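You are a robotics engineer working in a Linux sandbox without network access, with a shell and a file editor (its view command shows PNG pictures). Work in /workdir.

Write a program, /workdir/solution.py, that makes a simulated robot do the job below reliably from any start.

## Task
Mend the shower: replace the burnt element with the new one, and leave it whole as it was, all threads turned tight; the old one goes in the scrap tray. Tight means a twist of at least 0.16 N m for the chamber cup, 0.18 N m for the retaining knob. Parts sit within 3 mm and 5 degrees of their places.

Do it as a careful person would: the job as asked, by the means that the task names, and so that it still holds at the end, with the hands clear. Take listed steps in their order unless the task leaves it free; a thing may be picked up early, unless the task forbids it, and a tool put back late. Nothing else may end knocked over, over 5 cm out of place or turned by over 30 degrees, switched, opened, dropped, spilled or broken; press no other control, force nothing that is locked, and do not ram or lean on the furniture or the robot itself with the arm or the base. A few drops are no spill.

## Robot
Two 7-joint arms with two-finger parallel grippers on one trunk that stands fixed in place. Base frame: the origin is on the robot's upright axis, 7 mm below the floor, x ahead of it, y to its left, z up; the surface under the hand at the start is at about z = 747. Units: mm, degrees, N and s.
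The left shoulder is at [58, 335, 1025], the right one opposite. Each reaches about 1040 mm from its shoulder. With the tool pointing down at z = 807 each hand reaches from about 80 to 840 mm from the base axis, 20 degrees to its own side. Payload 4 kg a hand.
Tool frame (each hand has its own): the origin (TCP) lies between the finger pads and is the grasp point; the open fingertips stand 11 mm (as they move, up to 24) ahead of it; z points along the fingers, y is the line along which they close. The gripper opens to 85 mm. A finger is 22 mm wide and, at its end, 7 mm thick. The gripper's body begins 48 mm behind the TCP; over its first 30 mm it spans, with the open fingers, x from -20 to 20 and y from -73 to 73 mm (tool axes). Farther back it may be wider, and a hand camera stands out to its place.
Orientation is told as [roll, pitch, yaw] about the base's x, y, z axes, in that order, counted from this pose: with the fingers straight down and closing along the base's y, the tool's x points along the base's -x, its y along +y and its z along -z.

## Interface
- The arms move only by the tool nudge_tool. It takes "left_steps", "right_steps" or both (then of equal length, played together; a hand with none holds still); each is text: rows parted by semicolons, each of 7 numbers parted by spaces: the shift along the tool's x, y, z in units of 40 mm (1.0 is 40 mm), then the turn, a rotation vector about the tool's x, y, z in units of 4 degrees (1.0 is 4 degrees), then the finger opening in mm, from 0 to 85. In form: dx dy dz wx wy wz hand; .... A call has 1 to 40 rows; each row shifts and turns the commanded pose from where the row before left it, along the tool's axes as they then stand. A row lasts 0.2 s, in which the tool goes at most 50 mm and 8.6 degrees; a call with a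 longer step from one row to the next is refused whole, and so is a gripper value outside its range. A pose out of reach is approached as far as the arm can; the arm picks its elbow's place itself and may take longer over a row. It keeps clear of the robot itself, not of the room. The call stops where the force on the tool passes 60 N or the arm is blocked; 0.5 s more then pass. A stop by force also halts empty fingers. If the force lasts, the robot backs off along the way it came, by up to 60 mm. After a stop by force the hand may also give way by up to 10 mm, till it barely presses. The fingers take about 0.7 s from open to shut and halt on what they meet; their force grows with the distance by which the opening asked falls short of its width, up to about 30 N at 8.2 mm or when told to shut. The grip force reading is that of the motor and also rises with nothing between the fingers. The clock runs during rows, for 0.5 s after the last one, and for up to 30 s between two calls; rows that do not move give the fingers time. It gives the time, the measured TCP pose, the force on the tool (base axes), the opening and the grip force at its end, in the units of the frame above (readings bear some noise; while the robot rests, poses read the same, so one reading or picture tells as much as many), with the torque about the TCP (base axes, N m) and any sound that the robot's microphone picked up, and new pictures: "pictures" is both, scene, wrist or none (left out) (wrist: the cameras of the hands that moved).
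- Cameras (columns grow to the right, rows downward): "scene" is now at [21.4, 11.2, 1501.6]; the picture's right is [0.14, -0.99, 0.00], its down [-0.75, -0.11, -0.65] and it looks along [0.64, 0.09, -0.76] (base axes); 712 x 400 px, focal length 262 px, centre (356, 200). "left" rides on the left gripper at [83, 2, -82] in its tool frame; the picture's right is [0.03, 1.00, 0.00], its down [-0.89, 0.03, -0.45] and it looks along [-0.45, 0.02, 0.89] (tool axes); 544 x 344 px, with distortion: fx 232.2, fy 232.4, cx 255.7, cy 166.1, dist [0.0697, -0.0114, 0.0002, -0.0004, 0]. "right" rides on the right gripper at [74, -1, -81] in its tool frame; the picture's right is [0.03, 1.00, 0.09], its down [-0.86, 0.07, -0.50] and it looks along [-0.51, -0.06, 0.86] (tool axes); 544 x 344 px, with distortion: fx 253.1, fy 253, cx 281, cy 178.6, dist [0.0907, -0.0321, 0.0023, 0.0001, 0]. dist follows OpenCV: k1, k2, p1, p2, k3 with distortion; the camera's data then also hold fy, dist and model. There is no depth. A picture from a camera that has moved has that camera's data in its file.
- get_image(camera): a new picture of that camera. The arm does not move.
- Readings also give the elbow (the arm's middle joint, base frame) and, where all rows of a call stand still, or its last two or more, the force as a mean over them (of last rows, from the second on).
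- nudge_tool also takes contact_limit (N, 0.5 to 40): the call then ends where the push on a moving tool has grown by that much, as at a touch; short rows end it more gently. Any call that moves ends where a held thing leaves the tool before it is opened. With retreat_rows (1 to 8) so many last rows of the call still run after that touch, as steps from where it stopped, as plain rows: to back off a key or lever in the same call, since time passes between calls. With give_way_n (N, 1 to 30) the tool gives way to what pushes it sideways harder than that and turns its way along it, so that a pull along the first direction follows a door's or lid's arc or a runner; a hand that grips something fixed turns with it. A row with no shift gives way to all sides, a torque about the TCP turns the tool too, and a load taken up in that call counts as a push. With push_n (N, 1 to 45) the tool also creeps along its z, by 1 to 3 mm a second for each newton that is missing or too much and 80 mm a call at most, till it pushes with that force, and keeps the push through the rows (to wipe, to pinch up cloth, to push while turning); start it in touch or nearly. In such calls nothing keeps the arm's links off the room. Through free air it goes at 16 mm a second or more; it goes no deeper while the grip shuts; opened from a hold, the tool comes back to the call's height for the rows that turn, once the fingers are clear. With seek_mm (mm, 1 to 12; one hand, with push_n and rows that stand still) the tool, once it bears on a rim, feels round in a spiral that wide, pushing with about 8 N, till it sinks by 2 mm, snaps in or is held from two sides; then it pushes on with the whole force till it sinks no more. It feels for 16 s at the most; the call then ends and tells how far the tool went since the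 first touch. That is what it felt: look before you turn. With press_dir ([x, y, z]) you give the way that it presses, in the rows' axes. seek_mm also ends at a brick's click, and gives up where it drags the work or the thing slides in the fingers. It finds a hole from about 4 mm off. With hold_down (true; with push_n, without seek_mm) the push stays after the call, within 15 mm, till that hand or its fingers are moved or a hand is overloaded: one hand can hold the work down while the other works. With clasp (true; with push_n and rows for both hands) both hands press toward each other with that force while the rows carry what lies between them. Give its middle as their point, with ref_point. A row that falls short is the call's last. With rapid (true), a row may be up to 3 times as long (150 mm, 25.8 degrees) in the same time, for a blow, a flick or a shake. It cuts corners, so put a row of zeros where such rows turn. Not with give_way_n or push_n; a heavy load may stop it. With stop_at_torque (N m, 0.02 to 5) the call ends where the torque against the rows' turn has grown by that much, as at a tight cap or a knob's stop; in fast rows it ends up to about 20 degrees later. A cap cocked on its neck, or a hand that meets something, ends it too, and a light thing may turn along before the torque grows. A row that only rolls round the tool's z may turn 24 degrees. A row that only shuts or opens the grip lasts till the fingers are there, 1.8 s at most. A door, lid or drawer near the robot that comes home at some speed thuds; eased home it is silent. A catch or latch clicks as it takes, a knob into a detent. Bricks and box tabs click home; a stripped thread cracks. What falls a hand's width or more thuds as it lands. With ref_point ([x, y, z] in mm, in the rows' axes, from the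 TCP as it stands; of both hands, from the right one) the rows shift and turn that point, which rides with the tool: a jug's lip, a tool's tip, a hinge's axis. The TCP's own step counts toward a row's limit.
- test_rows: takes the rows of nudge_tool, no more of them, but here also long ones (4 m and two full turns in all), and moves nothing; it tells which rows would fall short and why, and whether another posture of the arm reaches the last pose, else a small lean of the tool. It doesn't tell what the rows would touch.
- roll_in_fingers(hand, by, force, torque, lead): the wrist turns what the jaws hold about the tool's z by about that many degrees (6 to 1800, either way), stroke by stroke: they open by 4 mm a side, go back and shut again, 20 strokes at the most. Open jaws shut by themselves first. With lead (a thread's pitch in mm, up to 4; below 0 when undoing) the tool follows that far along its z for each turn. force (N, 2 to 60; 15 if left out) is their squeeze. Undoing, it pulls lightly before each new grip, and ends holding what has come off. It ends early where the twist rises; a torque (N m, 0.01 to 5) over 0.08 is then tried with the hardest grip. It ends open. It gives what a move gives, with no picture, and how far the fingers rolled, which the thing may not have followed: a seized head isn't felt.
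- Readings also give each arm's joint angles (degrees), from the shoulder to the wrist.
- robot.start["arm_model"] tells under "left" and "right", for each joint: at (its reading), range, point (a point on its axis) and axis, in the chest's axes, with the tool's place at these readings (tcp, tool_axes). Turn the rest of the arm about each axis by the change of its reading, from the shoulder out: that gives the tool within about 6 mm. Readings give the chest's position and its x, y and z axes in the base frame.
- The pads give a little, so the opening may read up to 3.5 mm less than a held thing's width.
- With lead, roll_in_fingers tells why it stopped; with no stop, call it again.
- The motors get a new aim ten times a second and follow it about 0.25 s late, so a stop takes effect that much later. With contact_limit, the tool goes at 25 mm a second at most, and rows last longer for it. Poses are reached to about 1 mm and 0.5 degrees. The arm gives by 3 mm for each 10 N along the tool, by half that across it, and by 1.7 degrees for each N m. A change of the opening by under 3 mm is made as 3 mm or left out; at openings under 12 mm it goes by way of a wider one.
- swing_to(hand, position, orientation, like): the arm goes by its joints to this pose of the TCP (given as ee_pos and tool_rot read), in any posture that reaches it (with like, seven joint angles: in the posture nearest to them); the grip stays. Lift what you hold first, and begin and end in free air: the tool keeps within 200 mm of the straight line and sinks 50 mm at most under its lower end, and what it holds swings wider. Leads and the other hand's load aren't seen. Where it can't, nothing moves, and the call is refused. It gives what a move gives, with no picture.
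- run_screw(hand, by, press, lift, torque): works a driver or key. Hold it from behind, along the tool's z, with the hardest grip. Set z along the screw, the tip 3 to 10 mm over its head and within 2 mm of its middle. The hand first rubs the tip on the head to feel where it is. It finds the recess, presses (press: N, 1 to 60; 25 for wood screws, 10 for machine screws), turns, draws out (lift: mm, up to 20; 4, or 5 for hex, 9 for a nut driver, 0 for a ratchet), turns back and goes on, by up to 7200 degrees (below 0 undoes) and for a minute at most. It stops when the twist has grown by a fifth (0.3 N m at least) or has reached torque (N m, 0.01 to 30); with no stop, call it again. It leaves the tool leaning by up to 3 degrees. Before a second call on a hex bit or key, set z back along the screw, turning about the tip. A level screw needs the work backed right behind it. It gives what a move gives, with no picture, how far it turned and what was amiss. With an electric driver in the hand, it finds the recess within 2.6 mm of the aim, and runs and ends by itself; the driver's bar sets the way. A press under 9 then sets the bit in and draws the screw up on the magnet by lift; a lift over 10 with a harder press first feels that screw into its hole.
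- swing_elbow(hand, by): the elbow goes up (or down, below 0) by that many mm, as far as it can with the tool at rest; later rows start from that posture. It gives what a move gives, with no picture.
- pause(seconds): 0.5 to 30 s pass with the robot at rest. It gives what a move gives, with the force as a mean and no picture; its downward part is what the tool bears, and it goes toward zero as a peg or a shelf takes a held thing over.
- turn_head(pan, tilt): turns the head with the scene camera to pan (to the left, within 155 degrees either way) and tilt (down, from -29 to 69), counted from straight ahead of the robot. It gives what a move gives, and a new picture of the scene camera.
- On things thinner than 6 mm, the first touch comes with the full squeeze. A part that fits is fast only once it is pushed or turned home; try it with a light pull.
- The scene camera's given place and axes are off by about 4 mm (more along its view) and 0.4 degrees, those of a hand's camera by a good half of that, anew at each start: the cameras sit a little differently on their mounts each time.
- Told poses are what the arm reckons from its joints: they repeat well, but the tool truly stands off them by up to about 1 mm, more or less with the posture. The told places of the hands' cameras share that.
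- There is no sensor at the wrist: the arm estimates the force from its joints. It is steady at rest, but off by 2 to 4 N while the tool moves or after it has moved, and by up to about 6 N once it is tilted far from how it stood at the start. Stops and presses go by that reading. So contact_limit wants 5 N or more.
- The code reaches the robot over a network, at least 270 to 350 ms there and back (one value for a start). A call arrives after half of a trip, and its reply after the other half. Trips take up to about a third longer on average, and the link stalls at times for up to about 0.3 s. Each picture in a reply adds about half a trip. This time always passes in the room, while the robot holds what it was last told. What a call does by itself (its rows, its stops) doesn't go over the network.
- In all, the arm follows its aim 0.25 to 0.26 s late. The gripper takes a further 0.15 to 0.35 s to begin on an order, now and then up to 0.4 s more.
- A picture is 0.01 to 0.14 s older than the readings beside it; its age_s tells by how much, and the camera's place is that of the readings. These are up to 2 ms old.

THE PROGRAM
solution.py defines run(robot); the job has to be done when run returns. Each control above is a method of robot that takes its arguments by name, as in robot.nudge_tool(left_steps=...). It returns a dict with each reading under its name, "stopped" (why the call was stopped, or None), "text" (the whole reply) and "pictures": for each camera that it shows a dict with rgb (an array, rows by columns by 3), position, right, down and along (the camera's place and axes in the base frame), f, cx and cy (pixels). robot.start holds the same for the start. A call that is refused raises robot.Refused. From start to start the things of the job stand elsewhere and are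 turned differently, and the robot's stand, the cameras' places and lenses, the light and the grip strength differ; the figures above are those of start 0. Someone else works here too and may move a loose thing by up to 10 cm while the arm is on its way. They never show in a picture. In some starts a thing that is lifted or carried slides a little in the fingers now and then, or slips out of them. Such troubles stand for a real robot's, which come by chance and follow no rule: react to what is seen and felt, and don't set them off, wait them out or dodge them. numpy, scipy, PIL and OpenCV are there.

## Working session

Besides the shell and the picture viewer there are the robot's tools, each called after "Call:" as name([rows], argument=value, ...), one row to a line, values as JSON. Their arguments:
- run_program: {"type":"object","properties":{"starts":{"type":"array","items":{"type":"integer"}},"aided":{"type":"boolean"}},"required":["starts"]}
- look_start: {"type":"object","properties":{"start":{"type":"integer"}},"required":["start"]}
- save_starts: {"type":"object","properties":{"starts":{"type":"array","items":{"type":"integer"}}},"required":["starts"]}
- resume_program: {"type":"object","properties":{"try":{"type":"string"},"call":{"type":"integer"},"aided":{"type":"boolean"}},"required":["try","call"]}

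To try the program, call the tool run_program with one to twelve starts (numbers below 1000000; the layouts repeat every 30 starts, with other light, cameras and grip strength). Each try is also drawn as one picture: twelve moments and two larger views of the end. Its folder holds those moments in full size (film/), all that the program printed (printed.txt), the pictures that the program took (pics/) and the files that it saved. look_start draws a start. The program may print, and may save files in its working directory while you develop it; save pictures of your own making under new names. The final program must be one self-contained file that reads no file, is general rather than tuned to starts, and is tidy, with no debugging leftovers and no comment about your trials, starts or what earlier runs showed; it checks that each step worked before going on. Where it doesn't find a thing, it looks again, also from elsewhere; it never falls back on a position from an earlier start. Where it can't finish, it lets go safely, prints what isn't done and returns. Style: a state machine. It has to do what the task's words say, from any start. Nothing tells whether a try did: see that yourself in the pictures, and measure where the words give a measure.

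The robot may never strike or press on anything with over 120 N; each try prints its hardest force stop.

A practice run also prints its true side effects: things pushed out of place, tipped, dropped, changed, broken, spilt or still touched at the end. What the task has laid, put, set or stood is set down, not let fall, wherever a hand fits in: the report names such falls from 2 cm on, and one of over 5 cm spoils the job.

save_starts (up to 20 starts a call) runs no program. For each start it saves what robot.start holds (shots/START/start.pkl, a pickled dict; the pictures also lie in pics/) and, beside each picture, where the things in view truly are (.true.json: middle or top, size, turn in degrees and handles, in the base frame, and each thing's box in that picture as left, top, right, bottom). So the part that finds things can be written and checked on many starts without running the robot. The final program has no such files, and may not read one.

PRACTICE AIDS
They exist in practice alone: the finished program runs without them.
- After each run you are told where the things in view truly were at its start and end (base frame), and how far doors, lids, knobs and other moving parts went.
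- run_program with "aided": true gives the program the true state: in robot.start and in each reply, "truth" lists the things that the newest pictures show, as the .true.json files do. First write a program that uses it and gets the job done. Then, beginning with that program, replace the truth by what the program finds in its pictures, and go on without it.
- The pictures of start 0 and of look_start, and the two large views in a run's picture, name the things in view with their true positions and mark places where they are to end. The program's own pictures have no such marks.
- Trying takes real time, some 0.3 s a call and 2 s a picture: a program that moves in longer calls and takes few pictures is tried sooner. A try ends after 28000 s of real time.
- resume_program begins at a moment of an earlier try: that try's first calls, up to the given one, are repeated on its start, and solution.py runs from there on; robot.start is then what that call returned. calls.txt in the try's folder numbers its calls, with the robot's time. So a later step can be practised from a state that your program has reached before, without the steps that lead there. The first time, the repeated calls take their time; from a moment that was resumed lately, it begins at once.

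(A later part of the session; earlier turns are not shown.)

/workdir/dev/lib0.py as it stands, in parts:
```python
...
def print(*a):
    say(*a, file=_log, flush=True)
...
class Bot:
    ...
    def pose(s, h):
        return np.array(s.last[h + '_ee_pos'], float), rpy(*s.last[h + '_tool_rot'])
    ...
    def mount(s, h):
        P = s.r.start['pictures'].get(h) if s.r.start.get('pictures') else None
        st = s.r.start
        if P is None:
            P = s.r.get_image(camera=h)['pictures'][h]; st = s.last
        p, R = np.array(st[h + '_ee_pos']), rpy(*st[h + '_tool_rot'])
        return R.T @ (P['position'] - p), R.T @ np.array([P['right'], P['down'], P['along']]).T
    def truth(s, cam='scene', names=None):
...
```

View /workdir/pics/m.png

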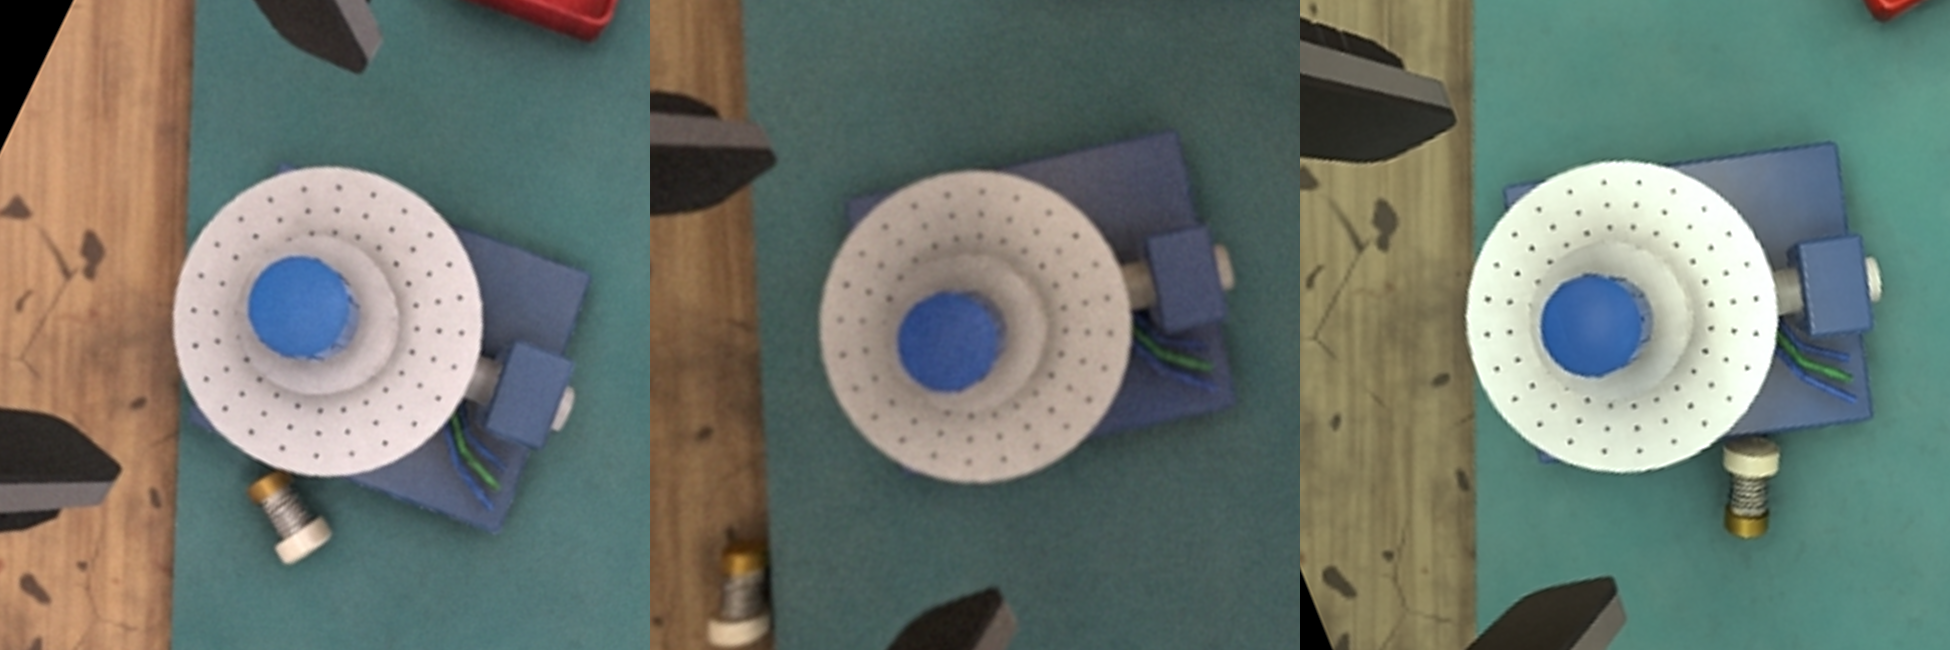

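```bash
mkdir -p /workdir/src && cd /workdir && cat > src/10_head.py <<'E'
"""Mend the electric shower: open it, swap the element, close it tight.

Lengths are in mm, angles in degrees, all in the robot's base frame unless noted.
"""
from collections import namedtuple

import cv2
import numpy as np
from scipy.optimize import least_squares
from scipy.spatial.transform import Rotation

# ---------------------------------------------------------------- geometry

X, Y, Z = np.eye(3)
TOOL_DOWN = np.diag([-1.0, 1.0, -1.0])


def unit(v):
    return v / np.maximum(np.linalg.norm(v, axis=-1, keepdims=True), 1e-9)


def length(v):
    return float(np.linalg.norm(v))


def level(v):
    """The horizontal part of a vector."""
    return np.asarray(v, float) * [1, 1, 0]


def turn(vector):
    """The rotation matrix of a rotation vector."""
    return Rotation.from_rotvec(np.array(vector, float), degrees=True).as_matrix()


def turn_vector(matrix):
    return Rotation.from_matrix(matrix).as_rotvec(degrees=True)


def angle_between(a, b):
    return float(np.degrees(np.arctan2(length(np.cross(a, b)), a @ b)))


def turn_onto(a, b):
    """The shortest rotation that takes direction a to direction b."""
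    about = np.cross(a, b)
    if length(about) < 1e-9:
        about = np.cross(a, X if abs(a[0]) < 0.9 else Y)
    return turn(unit(about) * angle_between(a, b))


def bearing(v):
    return float(np.degrees(np.arctan2(v[1], v[0])))


def heading(degrees):
    return turn(Z * degrees) @ X


def wrap(degrees):
    return (degrees + 180) % 360 - 180


class Pose:
    """A place p and the axes R of a frame."""

    def __init__(self, p, R=None):
        self.p = np.array(p, float)
        self.R = np.eye(3) if R is None else np.array(R, float)

    @property
    def axis(self):
        return self.R[:, 2]

    def __matmul__(self, other):
        return Pose(self.out(other.p), self.R @ other.R)

    def inverse(self):
        return Pose(-self.p @ self.R, self.R.T)

    def out(self, points):
        return np.asarray(points, float) @ self.R.T + self.p

    def into(self, points):
        return (np.asarray(points, float) - self.p) @ self.R

    def shifted(self, by):
        return Pose(self.p + by, self.R)

    def rolled(self, degrees):
        return Pose(self.p, self.R @ turn(Z * degrees))

    def turned(self, rotation, about):
        return Pose(about + rotation @ (self.p - about), rotation @ self.R)

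    def toward(self, other, share):
        return Pose(self.p + (other.p - self.p) * share,
                    self.R @ turn(turn_vector(self.R.T @ other.R) * share))


E
cat > src/20_shapes.py <<'E'
# ---------------------------------------------------------------- the parts

Ring = namedtuple("Ring", "radius low high paint")


class Shape:
    """A round part as a stack of cylinders on its z axis, in the proportions of the shower.

    The true size is measured at each start and applied with scaled().
    """

    def __init__(self, rings, sieve=None, scale=1.0):
        self.rings = [Ring(*ring) for ring in rings]
        self.sieve = sieve      # height of the face with the spray holes, if it has one
        self.scale = scale
        self.height = max(ring.high for ring in self.rings)
        self.radius = max(ring.radius for ring in self.rings)

    def scaled(self, k):
        rings = [(r * k, low * k, high * k, paint) for r, low, high, paint in self.rings]
        return Shape(rings, self.sieve and self.sieve * k, self.scale * k)

    def under(self, other, at):
        """This shape with another one stacked on it at the given height."""
        rings = [(r, low + at, high + at, paint) for r, low, high, paint in other.rings]
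        sieve = other.sieve + at if other.sieve else self.sieve
        return Shape(self.rings + rings, sieve, self.scale)

    def cast(self, eye, rays):
        """For unit rays from the eye: the first ring hit (-1 for none) and the distance to it."""
        a = np.maximum(rays[:, 0] ** 2 + rays[:, 1] ** 2, 1e-12)
        b = rays[:, :2] @ eye[:2]
        rise = np.where(np.abs(rays[:, 2]) < 1e-9, 1e-9, rays[:, 2])
        first, nearest = np.full(len(rays), -1), np.full(len(rays), np.inf)
        for index, ring in enumerate(self.rings):
            square = b * b - a * (eye[:2] @ eye[:2] - ring.radius ** 2)
            root = np.sqrt(np.maximum(square, 0))
            ends = (np.array([[ring.low], [ring.high]]) - eye[2]) / rise
            enter = np.maximum((-b - root) / a, ends.min(0))
            leave = np.minimum((-b + root) / a, ends.max(0))
            hit = (square > 0) & (enter < leave) & (enter > 0) & (enter < nearest)
            first[hit], nearest[hit] = index, enter[hit]
        return first, nearest

    def rims(self, count=16):
        """Points round the ends of all rings."""
        round_ = np.linspace(0, 2 * np.pi, count, endpoint=False)
        circle = np.c_[np.cos(round_), np.sin(round_), 0 * round_]
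        return np.vstack([circle * ring.radius + Z * z
                          for ring in self.rings for z in (ring.low, ring.high)])


KNOB = Shape([(16, 0, 28, "blue")])
PLATE = Shape([(62, 0, 16, "white"), (28.5, 16, 40, "white")], sieve=16)
CUP = Shape([(24.5, 0, 52, "grey"), (3.8, 52, 79, "grey")])
NEW = Shape([(12, 0, 10, "brass"), (10, 10, 35, "coil"), (14.5, 35, 46, "cream")])
BURNT = Shape([(12, 0, 10, "brass"), (10, 10, 35, "char"), (14.5, 35, 46, "char")])
BOWL = Shape([(50, 10, 35, "bowl"), (58, 35, 55, "bowl"), (62, 55, 78, "bowl")])
ELEMENT_SEAT, CUP_SEAT, PLATE_SEAT, KNOB_SEAT = 62.0, 62.8, 78.3, 118.3    # over the mat
SIEVE_RADII = np.array([36.0, 45.0, 54.0])
COVER = CUP.under(PLATE, PLATE_SEAT - CUP_SEAT).under(KNOB, KNOB_SEAT - CUP_SEAT)
SHOWER = BOWL.under(PLATE, PLATE_SEAT).under(KNOB, KNOB_SEAT)


E
cat > src/30_vision.py <<'E'
# ---------------------------------------------------------------- seeing

def fingertip(opening):
    """How far the fingertips stand ahead of the TCP at this opening."""
    return float(np.interp(opening, [0, 20, 40, 60, 85], [24, 23.8, 22, 18.3, 11]))


class View:
    """A picture with its camera. fix is the measured error of the camera's mount."""

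    def __init__(self, picture, fix=None, tool=None, opening=85.0, white=(1, 1, 1)):
        self.rgb = cv2.GaussianBlur(picture["rgb"].astype(np.float32), (0, 0), 0.7)
        self.rgb /= np.array(white, np.float32)
        axes = np.array([picture["right"], picture["down"], picture["along"]], float).T
        self.told = Pose(picture["position"], Rotation.from_matrix(axes).as_matrix())
        self.camera = self.told @ fix if fix else self.told
        self.focal = np.array([picture["f"], picture.get("fy", picture["f"])], float)
        self.centre = np.array([picture["cx"], picture["cy"]], float)
        self.dist = np.array(picture.get("dist", np.zeros(5)), float)
        self.size = np.array(self.rgb.shape[1::-1])
        self.tool, self.opening = tool, opening

    def project(self, points, camera=None):
        local = (camera or self.camera).into(points)
        x, y = np.moveaxis(local[..., :2] / np.maximum(local[..., 2:], 1.0), -1, 0)
        k1, k2, p1, p2, k3 = self.dist
        r2 = np.minimum(x * x + y * y, 3.0)
        gain = 1 + r2 * (k1 + r2 * (k2 + r2 * k3))
        bent = np.stack([x * gain + 2 * p1 * x * y + p2 * (r2 + 2 * x * x),
                         y * gain + 2 * p2 * x * y + p1 * (r2 + 2 * y * y)], -1)
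        return bent * self.focal + self.centre

    def rays(self, pixels):
        flat = ((np.asarray(pixels, float) - self.centre) / self.focal).reshape(-1, 1, 2)
        flat = cv2.undistortPoints(flat, np.eye(3), self.dist).reshape(-1, 2)
        return unit(np.c_[flat, np.ones(len(flat))]) @ self.camera.R.T

    def on_plane(self, pixels, point, normal=Z):
        rays = self.rays(pixels)
        along = ((point - self.camera.p) @ normal) / (rays @ normal)
        return self.camera.p + rays * along[:, None]

    def colours(self, pixels):
        flat = np.clip(pixels, -1e4, 1e4).astype(np.float32)
        grid = flat.reshape(len(flat), -1, 2)
        found = cv2.remap(self.rgb, grid, None, cv2.INTER_LINEAR, borderMode=cv2.BORDER_REPLICATE)
        return found.reshape(*flat.shape[:-1], 3)

    def sees(self, points):
        """Which points lie in the picture and not behind the hand's own fingers."""
        pixels = self.project(points)
        seen = np.all((pixels > 3) & (pixels < self.size - 4), -1)
        if self.tool is not None:
            eye = self.tool.into(self.camera.p)
            rays = self.tool.into(points) - eye
            tip, gap = fingertip(self.opening), self.opening / 2
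            for side in (13.0, 0.0, -13.0):
                share = (side - eye[0]) / np.minimum(rays[..., 0], -1e-6)
                y = np.abs(eye[1] + share * rays[..., 1])
                back = tip + 2 - eye[2] - share * rays[..., 2]
                finger = (back > 0) & (y > gap - 2) & (y < gap + 16 + 1.5 * np.maximum(back - 25, 0))
                seen &= ~((share < 1.05) & (finger | (back > 66)))
        return seen


Outline = namedtuple("Outline", "points pixels normals")


def outline(view, shape, pose, spacing=3.0):
    """Where the part's paints meet each other or the background, as the view shows them."""
    eye = pose.into(view.camera.p)
    step = spacing * length(eye - Z * shape.height / 2) / view.focal[0]
    points, tangents = [], []
    for ring in shape.rings:
        round_ = np.linspace(0, 2 * np.pi, max(8, int(2 * np.pi * ring.radius / step)), endpoint=False)
        circle = np.c_[np.cos(round_), np.sin(round_), 0 * round_]
        for z in (ring.low, ring.high):
            points.append(circle * ring.radius + Z * z)
            tangents.append(np.cross(Z, circle))
        if length(eye[:2]) > ring.radius:
            count = max(1, int((ring.high - ring.low) / step))
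            heights = ring.low + (np.arange(count) + 0.5) * (ring.high - ring.low) / count
            for side in (-1, 1):
                flank = bearing(eye) + side * np.degrees(np.arccos(ring.radius / length(eye[:2])))
                points.append(heading(flank) * ring.radius + heights[:, None] * Z)
                tangents.append(np.tile(Z, (count, 1)))
    points, tangents = np.vstack(points), np.vstack(tangents)
    pixels = view.project(pose.out(points))
    normals = unit(view.project(pose.out(points + 0.1 * tangents)) - pixels)[:, ::-1] * [1, -1]
    paints = np.array([ring.paint for ring in shape.rings] + ["none"])
    one, other = (paints[shape.cast(eye, view.rays(pixels + side * normals) @ pose.R)[0]]
                  for side in (-0.4, 0.4))
    in_front = shape.cast(eye, unit(points - eye))[1] > np.linalg.norm(points - eye, axis=1) - 1.0
    keep = (one != other) & (one != "bowl") & (other != "bowl") & in_front & view.sees(pose.out(points))
    return Outline(points[keep], pixels[keep], normals[keep])


def edge_marks(view, shape, pose, reach):
    """The outline, moved onto the picture's strongest edges within reach (pixels)."""
    line = outline(view, shape, pose)
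    if not len(line.points):
        return line
    offsets = np.arange(-reach - 1, reach + 1.01, 0.5)
    profile = np.sqrt(view.colours(line.pixels[:, None] + offsets[:, None] * line.normals[:, None]))
    slope = np.linalg.norm(profile[:, 2:] - profile[:, :-2], axis=2)
    peak = (slope[:, 1:-1] >= slope[:, :-2]) & (slope[:, 1:-1] > slope[:, 2:])
    merit = peak * slope[:, 1:-1] * np.exp(-0.5 * (offsets[2:-2] / reach) ** 2)
    rows, best = np.arange(len(merit)), merit.argmax(1)
    before, top, after = (slope[rows, best + k] for k in range(3))
    shift = offsets[2:-2][best] + 0.25 * (after - before) / np.maximum(2 * top - before - after, 1e-6)
    keep = merit[rows, best] > 0.25
    return Outline(line.points[keep], (line.pixels + shift[:, None] * line.normals)[keep],
                   line.normals[keep])


def dark_dots(view):
    """Pixels of small dark spots on a bright ground."""
    grey = view.rgb.mean(2)
    ground = cv2.morphologyEx(grey, cv2.MORPH_CLOSE, cv2.getStructuringElement(cv2.MORPH_ELLIPSE, (9, 9)))
    depth = (ground - grey) / np.maximum(ground, 1)
    count, labels, stats, _ = cv2.connectedComponentsWithStats((depth > 0.1).astype(np.uint8))
    rows, columns = np.indices(grey.shape)
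    mass, x, y = (np.bincount(labels.ravel(), ((depth - 0.1) * k).ravel(), count)
                  for k in (1, columns, rows))
    keep = (stats[:, 2:4].max(1) <= 10) & (mass > 0.1)
    return np.c_[x[keep], y[keep]] / mass[keep, None]


def hole_marks(view, shape, pose):
    """The spray holes in the picture, each matched to the nearest circle of holes."""
    dots = dark_dots(view)
    if not len(dots):
        return Outline(np.zeros((0, 3)), dots, dots)
    spots = level(pose.into(view.on_plane(dots, pose.out(Z * shape.sieve), pose.axis)))
    misses = np.abs(np.linalg.norm(spots, axis=1)[:, None] - SIEVE_RADII * shape.scale)
    points = unit(spots) * SIEVE_RADII[misses.argmin(1), None] * shape.scale + Z * shape.sieve
    along = view.project(pose.out(points + np.cross(Z, unit(spots)))) - view.project(pose.out(points))
    keep = (misses.min(1) < 3.0) & view.sees(pose.out(points))
    return Outline(points[keep], dots[keep], (unit(along)[:, ::-1] * [1, -1])[keep])


Fit = namedtuple("Fit", "pose scale fix support holes")


def fit(views, shape, pose, shift, tilt, size=0.0, mount=(0.0, 0.0), reaches=(6, 4, 2, 2)):
    """Move the shape from the given pose until it matches the pictures.

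    shift (along the pose's axes), tilt, size and mount (the camera's place and turn) tell how
    far each may plausibly be off. support is the share of the outline that ends on an edge.
    """
    slack = np.r_[np.ones(3) * shift, np.ones(2) * tilt, size, np.repeat(mount, 3)]
    free = slack > 0

    def unpack(values):
        x = np.zeros(len(slack))
        x[free] = values * slack[free]
        middle = pose.out(Z * shape.height / 2)
        moved = pose.turned(turn(pose.R @ [x[3], x[4], 0]), middle).shifted(pose.R @ x[:3])
        return moved.shifted(-moved.axis * shape.height * x[5]), 1 + x[5], Pose(x[6:9], turn(x[9:]))

    def misses(values):
        moved, scale, fix = unpack(values)
        return [((view.project(moved.out(line.points * scale), camera @ fix) - line.pixels)
                 * line.normals).sum(1) for view, camera, line, _ in marks]

    def cost(values):
        miss = np.concatenate([m / noise for m, (*_, noise) in zip(misses(values), marks)])
        return np.r_[np.sign(miss) * np.sqrt(np.log1p(miss ** 2)), values]

    cameras = [view.camera for view in views]
    values = np.zeros(free.sum())
    for reach in reaches:
        moved, scale, fix = unpack(values)
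        sized, marks = shape.scaled(scale), []
        for view, camera in zip(views, cameras):
            view.camera = camera @ fix
            lines = [(edge_marks(view, sized, moved, reach), max(0.7, reach / 3))]
            if shape.sieve and reach <= 2:
                lines.append((hole_marks(view, sized, moved), 0.25))
            marks += [(view, camera, line._replace(points=line.points / scale), noise)
                      for line, noise in lines]
        values = least_squares(cost, values, diff_step=None, max_nfev=12).x
    moved, scale, fix = unpack(values)
    final = [(np.abs(m), noise < 0.5) for m, (*_, noise) in zip(misses(values), marks)]
    expected = sum(len(outline(view, shape.scaled(scale), moved).points) for view in views)
    for view, camera in zip(views, cameras):
        view.camera = camera
    return Fit(moved, scale, fix,
               sum((m < 1.0).sum() for m, is_hole in final if not is_hole) / max(expected, 20),
               sum((m < 0.6).sum() for m, is_hole in final if is_hole) / len(views))


E
cat > dev/off.py <<'E'
import pickle, glob, time, sys, os
os.chdir('/workdir')
for f in sorted(glob.glob('src/[0-9]*.py')):
    exec(compile(open(f).read(), f, 'exec'))
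np.set_printoptions(precision=2, suppress=True, linewidth=200)
def tool_of(st, h):
    return Pose(st[h + '_ee_pos'], Rotation.from_euler('xyz', st[h + '_tool_rot'], degrees=True).as_matrix() @ TOOL_DOWN)
def load(f, fix=None, white=(1, 1, 1)):
    P = pickle.load(open(f, 'rb')); st = P['state']
    T = {t['name']: t for t in (P['truth'] or [])}
    if 'dist' not in P: v = View(P); v.T = T; return v
    h = min(('left', 'right'), key=lambda h: length(P['position'] - st[h + '_ee_pos']))
    v = View(P, fix, tool_of(st, h), st[h + '_gripper_width'], white); v.T = T
    return v
def draw(view, shape, pose, k=3, pad=25):
    L = outline(view, shape, pose)
    im = cv2.resize(np.clip(view.rgb, 0, 255).astype(np.uint8)[..., ::-1], None, fx=k, fy=k, interpolation=cv2.INTER_CUBIC)
    for u in L.pixels: cv2.circle(im, tuple(((u + .5) * k - .5).round().astype(int)), 1, (0, 0, 255), -1)
    if len(L.pixels) == 0: return im
    lo = np.maximum((L.pixels.min(0) - pad) * k, 0).astype(int); hi = ((L.pixels.max(0) + pad) * k).astype(int)
    return im[lo[1]:hi[1], lo[0]:hi[0]]
def sheet(ims, cols, out='pics/m.png', size=None):
    if size: ims = [cv2.resize(i, None, fx=size / max(i.shape[:2]), fy=size / max(i.shape[:2]), interpolation=cv2.INTER_AREA) for i in ims]
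    H = max(i.shape[0] for i in ims); W = max(i.shape[1] for i in ims)
    M = np.zeros(((len(ims) + cols - 1) // cols * H, cols * W, 3), np.uint8)
    for i, im in enumerate(ims): M[i // cols * H:i // cols * H + im.shape[0], i % cols * W:i % cols * W + im.shape[1]] = im
    cv2.imwrite(out, M)
E
cat > /tmp/cal.py <<'E'
exec(open('/workdir/dev/off.py').read())
ims=[]; out={}
for d in sorted(glob.glob('runs/015_*')):
    for h in ('left','right'):
        vs=[load(f'{d}/{h}{i}.pkl') for i in range(4)]
        k=vs[0].T['retaining knob']; top=k['foot_top_z'][1]
        t0=time.time()
        p=Pose([k['centre'][0]+4,k['centre'][1]-4,top-SHOWER.height+5])
        f0=fit(vs[:1],SHOWER,p,(10,10,10),0,size=.04,reaches=(14,8,4,2))
        S=SHOWER.scaled(f0.scale)
        f=fit(vs,S,f0.pose,(5,5,8),0.15,size=.04,mount=(2.5,.3),reaches=(10,5,3,2,2))
        s=f.scale*f0.scale
        tp=f.pose.out(Z*SHOWER.height*s)
        print(d[-2:],h[0],'err',tp-[*k['centre'][:2],top],'D %.1f'%(s*124),vs[0].T['spray plate']['size'][0],'fix',f.fix.p,turn_vector(f.fix.R),'tilt %.2f sup %.2f holes %d t %.1f'%(angle_between(f.pose.axis,Z),f.support,f.holes,time.time()-t0))
        out[d[-2:],h]=(f.fix.p,f.fix.R,s)
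        if len(ims)<4: vs[2].camera=vs[2].told@f.fix; ims.append(draw(vs[2],SHOWER.scaled(s),f.pose,k=2))
sheet(ims,4); pickle.dump(out,open('/tmp/fix.pkl','wb'))
E
python3 /tmp/cal.py
```

```text
31 l err [ 0.05 -0.41  0.56] D 134.0 134.0 fix [ 1.49 -0.21 -0.98] [-0.04  0.13 -0.2 ] tilt 0.12 sup 0.89 holes 57 t 0.4
31 r err [ 0.04 -1.01  1.2 ] D 133.5 134.0 fix [-1.25 -0.69  3.15] [-0.14 -0.14  0.31] tilt 0.10 sup 0.88 holes 60 t 0.4
33 l err [-0.34 -0.51 -0.5 ] D 130.3 131.0 fix [ 3.34  3.6  -0.43] [ 0.44 -0.21  0.33] tilt 0.01 sup 0.98 holes 60 t 0.3
33 r err [ 0.   -0.73 -0.32] D 131.2 131.0 fix [ 1.94  2.07 -5.16] [0.14 0.14 0.2 ] tilt 0.07 sup 0.95 holes 59 t 0.3
34 l err [-0.86 -0.39  1.65] D 122.2 121.0 fix [-0.52 -0.4  -4.43] [0.07 0.17 0.2 ] tilt 0.17 sup 0.90 holes 44 t 0.3
34 r err [-0.47  0.86 -1.18] D 121.2 121.0 fix [-0.   -0.63 -2.03] [ 0.5   0.12 -0.29] tilt 0.16 sup 0.95 holes 58 t 0.3
36 l err [-0.5   0.07  2.85] D 118.6 119.0 fix [ 2.51  2.22 -1.98] [ 0.13  0.23 -0.01] tilt 0.21 sup 0.92 holes 58 t 0.3
36 r err [ 0.1  -0.23  1.  ] D 118.7 119.0 fix [1.9  0.17 1.04] [ 0.13 -0.07  0.44] tilt 0.09 sup 0.94 holes 54 t 0.3
37 l err [ 0.02  0.29 -0.12] D 122.9 124.0 fix [ 2.54 -0.41 -2.83] [ 0.01 -0.01 -0.17] tilt 0.13 sup 0.93 holes 54 t 0.3
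37 r err [ 0.58 -0.41 -0.48] D 124.6 124.0 fix [1.06 0.25 0.38] [ 0.18 -0.14  0.32] tilt 0.09 sup 0.91 holes 52 t 0.3
39 l err [ 0.01 -0.15  0.34] D 122.0 122.0 fix [-2.04  0.26  0.97] [-0.    0.15 -0.17] tilt 0.11 sup 0.90 holes 59 t 0.4
39 r err [-0.07 -0.31 -0.37] D 121.1 122.0 fix [ 1.72  2.59 -2.45] [0.23 0.2  0.11] tilt 0.02 sup 0.92 holes 57 t 0.4
48 l err [ 0.56 -0.7  -0.15] D 119.9 119.0 fix [-1.02  2.3  -1.65] [ 0.22  0.12 -0.07] tilt 0.17 sup 0.93 holes 62 t 0.3
48 r err [-0.15  0.08 -0.39] D 118.7 119.0 fix [ 3.91  1.15 -2.52] [ 0.3  -0.05  0.28] tilt 0.08 sup 0.95 holes 59 t 0.3
52 l err [ 0.54 -0.35  0.51] D 128.4 129.0 fix [3.1  3.5  5.67] [ 0.37  0.13 -0.14] tilt 0.05 sup 0.94 holes 56 t 0.4
52 r err [-0.    0.16  1.93] D 129.1 129.0 fix [ 4.35  0.05 -4.25] [ 0.16 -0.21  0.09] tilt 0.03 sup 0.94 holes 57 t 0.3
56 l err [-0.17 -0.47 -0.81] D 130.6 130.0 fix [ 0.98  1.89 -3.52] [ 0.03 -0.03  0.14] tilt 0.10 sup 0.93 holes 51 t 0.3
56 r err [ 0.53 -0.05  0.59] D 129.2 130.0 fix [ 0.49 -1.32 -4.44] [ 0.36 -0.02 -0.58] tilt 0.13 sup 0.89 holes 57 t 0.4
58 l err [-0.75 -0.29 -0.58] D 130.6 128.0 fix [-0.06  2.2  -5.76] [-0.1   0.25  0.02] tilt 0.07 sup 0.89 holes 41 t 0.4
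58 r err [-0.26  0.24  0.88] D 127.8 128.0 fix [3.13 1.17 0.09] [ 0.22  0.05 -0.35] tilt 0.05 sup 0.95 holes 61 t 0.3
```

View /workdir/pics/m.png

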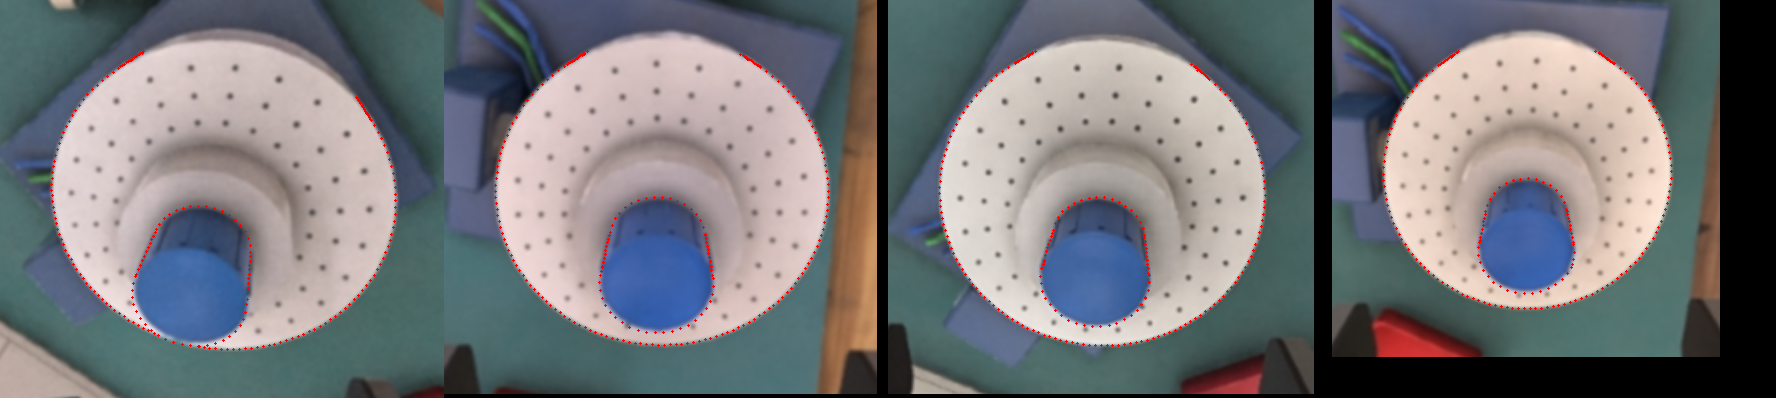

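```bash
cd /workdir && ls -la . src dev runs | head -120 && cat src/10_head.py src/20_shapes.py
```

```text
.:
total 48
drwxr-xr-x  8 agent agent 4096 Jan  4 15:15 .
drwxr-xr-x 22 root  root  4096 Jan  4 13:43 ..
drwxr-xr-x  2 agent agent 4096 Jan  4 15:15 dev
drwxr-xr-x  2 agent agent 4096 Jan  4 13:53 pics
drwxr-xr-x 36 agent agent 4096 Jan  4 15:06 runs
drwxr-xr-x 39 agent agent 4096 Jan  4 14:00 shots
-rw-r--r--  1 agent agent 9135 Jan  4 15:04 solution.py
drwxr-xr-x  2 agent agent 4096 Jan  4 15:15 src
drwxr-xr-x  3 agent agent 4096 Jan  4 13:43 start0

dev:
total 80
drwxr-xr-x 2 agent agent 4096 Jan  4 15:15 .
drwxr-xr-x 8 agent agent 4096 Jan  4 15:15 ..
-rw-r--r-- 1 agent agent 1218 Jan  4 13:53 e1.py
-rw-r--r-- 1 agent agent  602 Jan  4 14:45 e10.py
-rw-r--r-- 1 agent agent 1337 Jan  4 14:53 e11.py
-rw-r--r-- 1 agent agent 1741 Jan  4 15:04 e12.py
-rw-r--r-- 1 agent agent  690 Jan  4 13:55 e2.py
-rw-r--r-- 1 agent agent  710 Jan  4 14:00 e3.py
-rw-r--r-- 1 agent agent 1349 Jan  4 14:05 e4.py
-rw-r--r-- 1 agent agent 1276 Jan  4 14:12 e5.py
-rw-r--r-- 1 agent agent 2194 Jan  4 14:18 e6.py
-rw-r--r-- 1 agent agent  770 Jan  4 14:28 e7.py
-rw-r--r-- 1 agent agent  837 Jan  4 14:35 e8.py
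-rw-r--r-- 1 agent agent 1319 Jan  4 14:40 e9.py
-rw-r--r-- 1 agent agent 1959 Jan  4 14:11 kin.py
-rwxr-xr-x 1 agent agent  154 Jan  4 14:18 lg.sh
-rw-r--r-- 1 agent agent 5435 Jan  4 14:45 lib0.py
-rw-r--r-- 1 agent agent  852 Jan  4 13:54 mont.py
-rw-r--r-- 1 agent agent 1712 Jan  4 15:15 off.py

runs:
total 144
drwxr-xr-x 36 agent agent 4096 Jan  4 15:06 .
drwxr-xr-x  8 agent agent 4096 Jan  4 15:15 ..
drwxr-xr-x  4 agent agent 4096 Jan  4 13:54 003_start0
drwxr-xr-x  4 agent agent 4096 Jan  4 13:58 004_start0
drwxr-xr-x  4 agent agent 4096 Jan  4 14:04 006_start0
drwxr-xr-x  4 agent agent 4096 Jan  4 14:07 007_start1
drwxr-xr-x  4 agent agent 4096 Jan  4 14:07 007_start10
drwxr-xr-x  4 agent agent 4096 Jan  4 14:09 007_start11
drwxr-xr-x  4 agent agent 4096 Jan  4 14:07 007_start2
drwxr-xr-x  4 agent agent 4096 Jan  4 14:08 007_start3
drwxr-xr-x  4 agent agent 4096 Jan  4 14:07 007_start30
drwxr-xr-x  4 agent agent 4096 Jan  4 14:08 007_start4
drwxr-xr-x  4 agent agent 4096 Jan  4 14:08 007_start5
drwxr-xr-x  4 agent agent 4096 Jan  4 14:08 007_start6
drwxr-xr-x  4 agent agent 4096 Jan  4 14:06 007_start7
drwxr-xr-x  4 agent agent 4096 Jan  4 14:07 007_start8
drwxr-xr-x  4 agent agent 4096 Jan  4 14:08 007_start9
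drwxr-xr-x  4 agent agent 4096 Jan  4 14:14 008_start3
drwxr-xr-x  4 agent agent 4096 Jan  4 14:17 008_start4
drwxr-xr-x  4 agent agent 4096 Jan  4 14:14 008_start5
drwxr-xr-x  4 agent agent 4096 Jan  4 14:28 009_start4
drwxr-xr-x  4 agent agent 4096 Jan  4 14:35 010_start4
drwxr-xr-x  4 agent agent 4096 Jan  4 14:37 011_start4
drwxr-xr-x  4 agent agent 4096 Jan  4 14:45 012_start4
drwxr-xr-x  4 agent agent 4096 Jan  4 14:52 013_start4
drwxr-xr-x  4 agent agent 4096 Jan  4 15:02 014_start4
drwxr-xr-x  4 agent agent 4096 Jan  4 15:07 015_start31
drwxr-xr-x  4 agent agent 4096 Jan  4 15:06 015_start33
drwxr-xr-x  4 agent agent 4096 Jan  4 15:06 015_start34
drwxr-xr-x  4 agent agent 4096 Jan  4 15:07 015_start36
drwxr-xr-x  4 agent agent 4096 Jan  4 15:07 015_start37
drwxr-xr-x  4 agent agent 4096 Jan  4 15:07 015_start39
drwxr-xr-x  4 agent agent 4096 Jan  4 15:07 015_start48
drwxr-xr-x  4 agent agent 4096 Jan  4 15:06 015_start52
drwxr-xr-x  4 agent agent 4096 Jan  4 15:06 015_start56
drwxr-xr-x  4 agent agent 4096 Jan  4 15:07 015_start58

src:
total 28
drwxr-xr-x 2 agent agent 4096 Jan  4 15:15 .
drwxr-xr-x 8 agent agent 4096 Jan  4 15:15 ..
-rw-r--r-- 1 agent agent 2532 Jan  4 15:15 10_head.py
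-rw-r--r-- 1 agent agent 3138 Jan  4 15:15 20_shapes.py
-rw-r--r-- 1 agent agent 9954 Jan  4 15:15 30_vision.py
"""Mend the electric shower: open it, swap the element, close it tight.

Lengths are in mm, angles in degrees, all in the robot's base frame unless noted.
"""
from collections import namedtuple

import cv2
import numpy as np
from scipy.optimize import least_squares
from scipy.spatial.transform import Rotation

# ---------------------------------------------------------------- geometry

X, Y, Z = np.eye(3)
TOOL_DOWN = np.diag([-1.0, 1.0, -1.0])


def unit(v):
    return v / np.maximum(np.linalg.norm(v, axis=-1, keepdims=True), 1e-9)


def length(v):
    return float(np.linalg.norm(v))


def level(v):
    """The horizontal part of a vector."""
    return np.asarray(v, float) * [1, 1, 0]


def turn(vector):
    """The rotation matrix of a rotation vector."""
    return Rotation.from_rotvec(np.array(vector, float), degrees=True).as_matrix()


def turn_vector(matrix):
    return Rotation.from_matrix(matrix).as_rotvec(degrees=True)


def angle_between(a, b):
    return float(np.degrees(np.arctan2(length(np.cross(a, b)), a @ b)))


def turn_onto(a, b):
    """The shortest rotation that takes direction a to direction b."""
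    about = np.cross(a, b)
    if length(about) < 1e-9:
        about = np.cross(a, X if abs(a[0]) < 0.9 else Y)
    return turn(unit(about) * angle_between(a, b))


def bearing(v):
    return float(np.degrees(np.arctan2(v[1], v[0])))


def heading(degrees):
    return turn(Z * degrees) @ X


def wrap(degrees):
    return (degrees + 180) % 360 - 180


class Pose:
    """A place p and the axes R of a frame."""

    def __init__(self, p, R=None):
        self.p = np.array(p, float)
        self.R = np.eye(3) if R is None else np.array(R, float)

    @property
    def axis(self):
        return self.R[:, 2]

    def __matmul__(self, other):
        return Pose(self.out(other.p), self.R @ other.R)

    def inverse(self):
        return Pose(-self.p @ self.R, self.R.T)

    def out(self, points):
        return np.asarray(points, float) @ self.R.T + self.p

    def into(self, points):
        return (np.asarray(points, float) - self.p) @ self.R

    def shifted(self, by):
        return Pose(self.p + by, self.R)

    def rolled(self, degrees):
        return Pose(self.p, self.R @ turn(Z * degrees))

    def turned(self, rotation, about):
        return Pose(about + rotation @ (self.p - about), rotation @ self.R)

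    def toward(self, other, share):
        return Pose(self.p + (other.p - self.p) * share,
                    self.R @ turn(turn_vector(self.R.T @ other.R) * share))


# ---------------------------------------------------------------- the parts

Ring = namedtuple("Ring", "radius low high paint")


class Shape:
    """A round part as a stack of cylinders on its z axis, in the proportions of the shower.

    The true size is measured at each start and applied with scaled().
    """

    def __init__(self, rings, sieve=None, scale=1.0):
        self.rings = [Ring(*ring) for ring in rings]
        self.sieve = sieve      # height of the face with the spray holes, if it has one
        self.scale = scale
        self.height = max(ring.high for ring in self.rings)
        self.radius = max(ring.radius for ring in self.rings)

    def scaled(self, k):
        rings = [(r * k, low * k, high * k, paint) for r, low, high, paint in self.rings]
        return Shape(rings, self.sieve and self.sieve * k, self.scale * k)

    def under(self, other, at):
        """This shape with another one stacked on it at the given height."""
        rings = [(r, low + at, high + at, paint) for r, low, high, paint in other.rings]
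        sieve = other.sieve + at if other.sieve else self.sieve
        return Shape(self.rings + rings, sieve, self.scale)

    def cast(self, eye, rays):
        """For unit rays from the eye: the first ring hit (-1 for none) and the distance to it."""
        a = np.maximum(rays[:, 0] ** 2 + rays[:, 1] ** 2, 1e-12)
        b = rays[:, :2] @ eye[:2]
        rise = np.where(np.abs(rays[:, 2]) < 1e-9, 1e-9, rays[:, 2])
        first, nearest = np.full(len(rays), -1), np.full(len(rays), np.inf)
        for index, ring in enumerate(self.rings):
            square = b * b - a * (eye[:2] @ eye[:2] - ring.radius ** 2)
            root = np.sqrt(np.maximum(square, 0))
            ends = (np.array([[ring.low], [ring.high]]) - eye[2]) / rise
            enter = np.maximum((-b - root) / a, ends.min(0))
            leave = np.minimum((-b + root) / a, ends.max(0))
            hit = (square > 0) & (enter < leave) & (enter > 0) & (enter < nearest)
            first[hit], nearest[hit] = index, enter[hit]
        return first, nearest

    def rims(self, count=16):
        """Points round the ends of all rings."""
        round_ = np.linspace(0, 2 * np.pi, count, endpoint=False)
        circle = np.c_[np.cos(round_), np.sin(round_), 0 * round_]
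        return np.vstack([circle * ring.radius + Z * z
                          for ring in self.rings for z in (ring.low, ring.high)])


KNOB = Shape([(16, 0, 28, "blue")])
PLATE = Shape([(62, 0, 16, "white"), (28.5, 16, 40, "white")], sieve=16)
CUP = Shape([(24.5, 0, 52, "grey"), (3.8, 52, 79, "grey")])
NEW = Shape([(12, 0, 10, "brass"), (10, 10, 35, "coil"), (14.5, 35, 46, "cream")])
BURNT = Shape([(12, 0, 10, "brass"), (10, 10, 35, "char"), (14.5, 35, 46, "char")])
BOWL = Shape([(50, 10, 35, "bowl"), (58, 35, 55, "bowl"), (62, 55, 78, "bowl")])
ELEMENT_SEAT, CUP_SEAT, PLATE_SEAT, KNOB_SEAT = 62.0, 62.8, 78.3, 118.3    # over the mat
SIEVE_RADII = np.array([36.0, 45.0, 54.0])
COVER = CUP.under(PLATE, PLATE_SEAT - CUP_SEAT).under(KNOB, KNOB_SEAT - CUP_SEAT)
SHOWER = BOWL.under(PLATE, PLATE_SEAT).under(KNOB, KNOB_SEAT)
```

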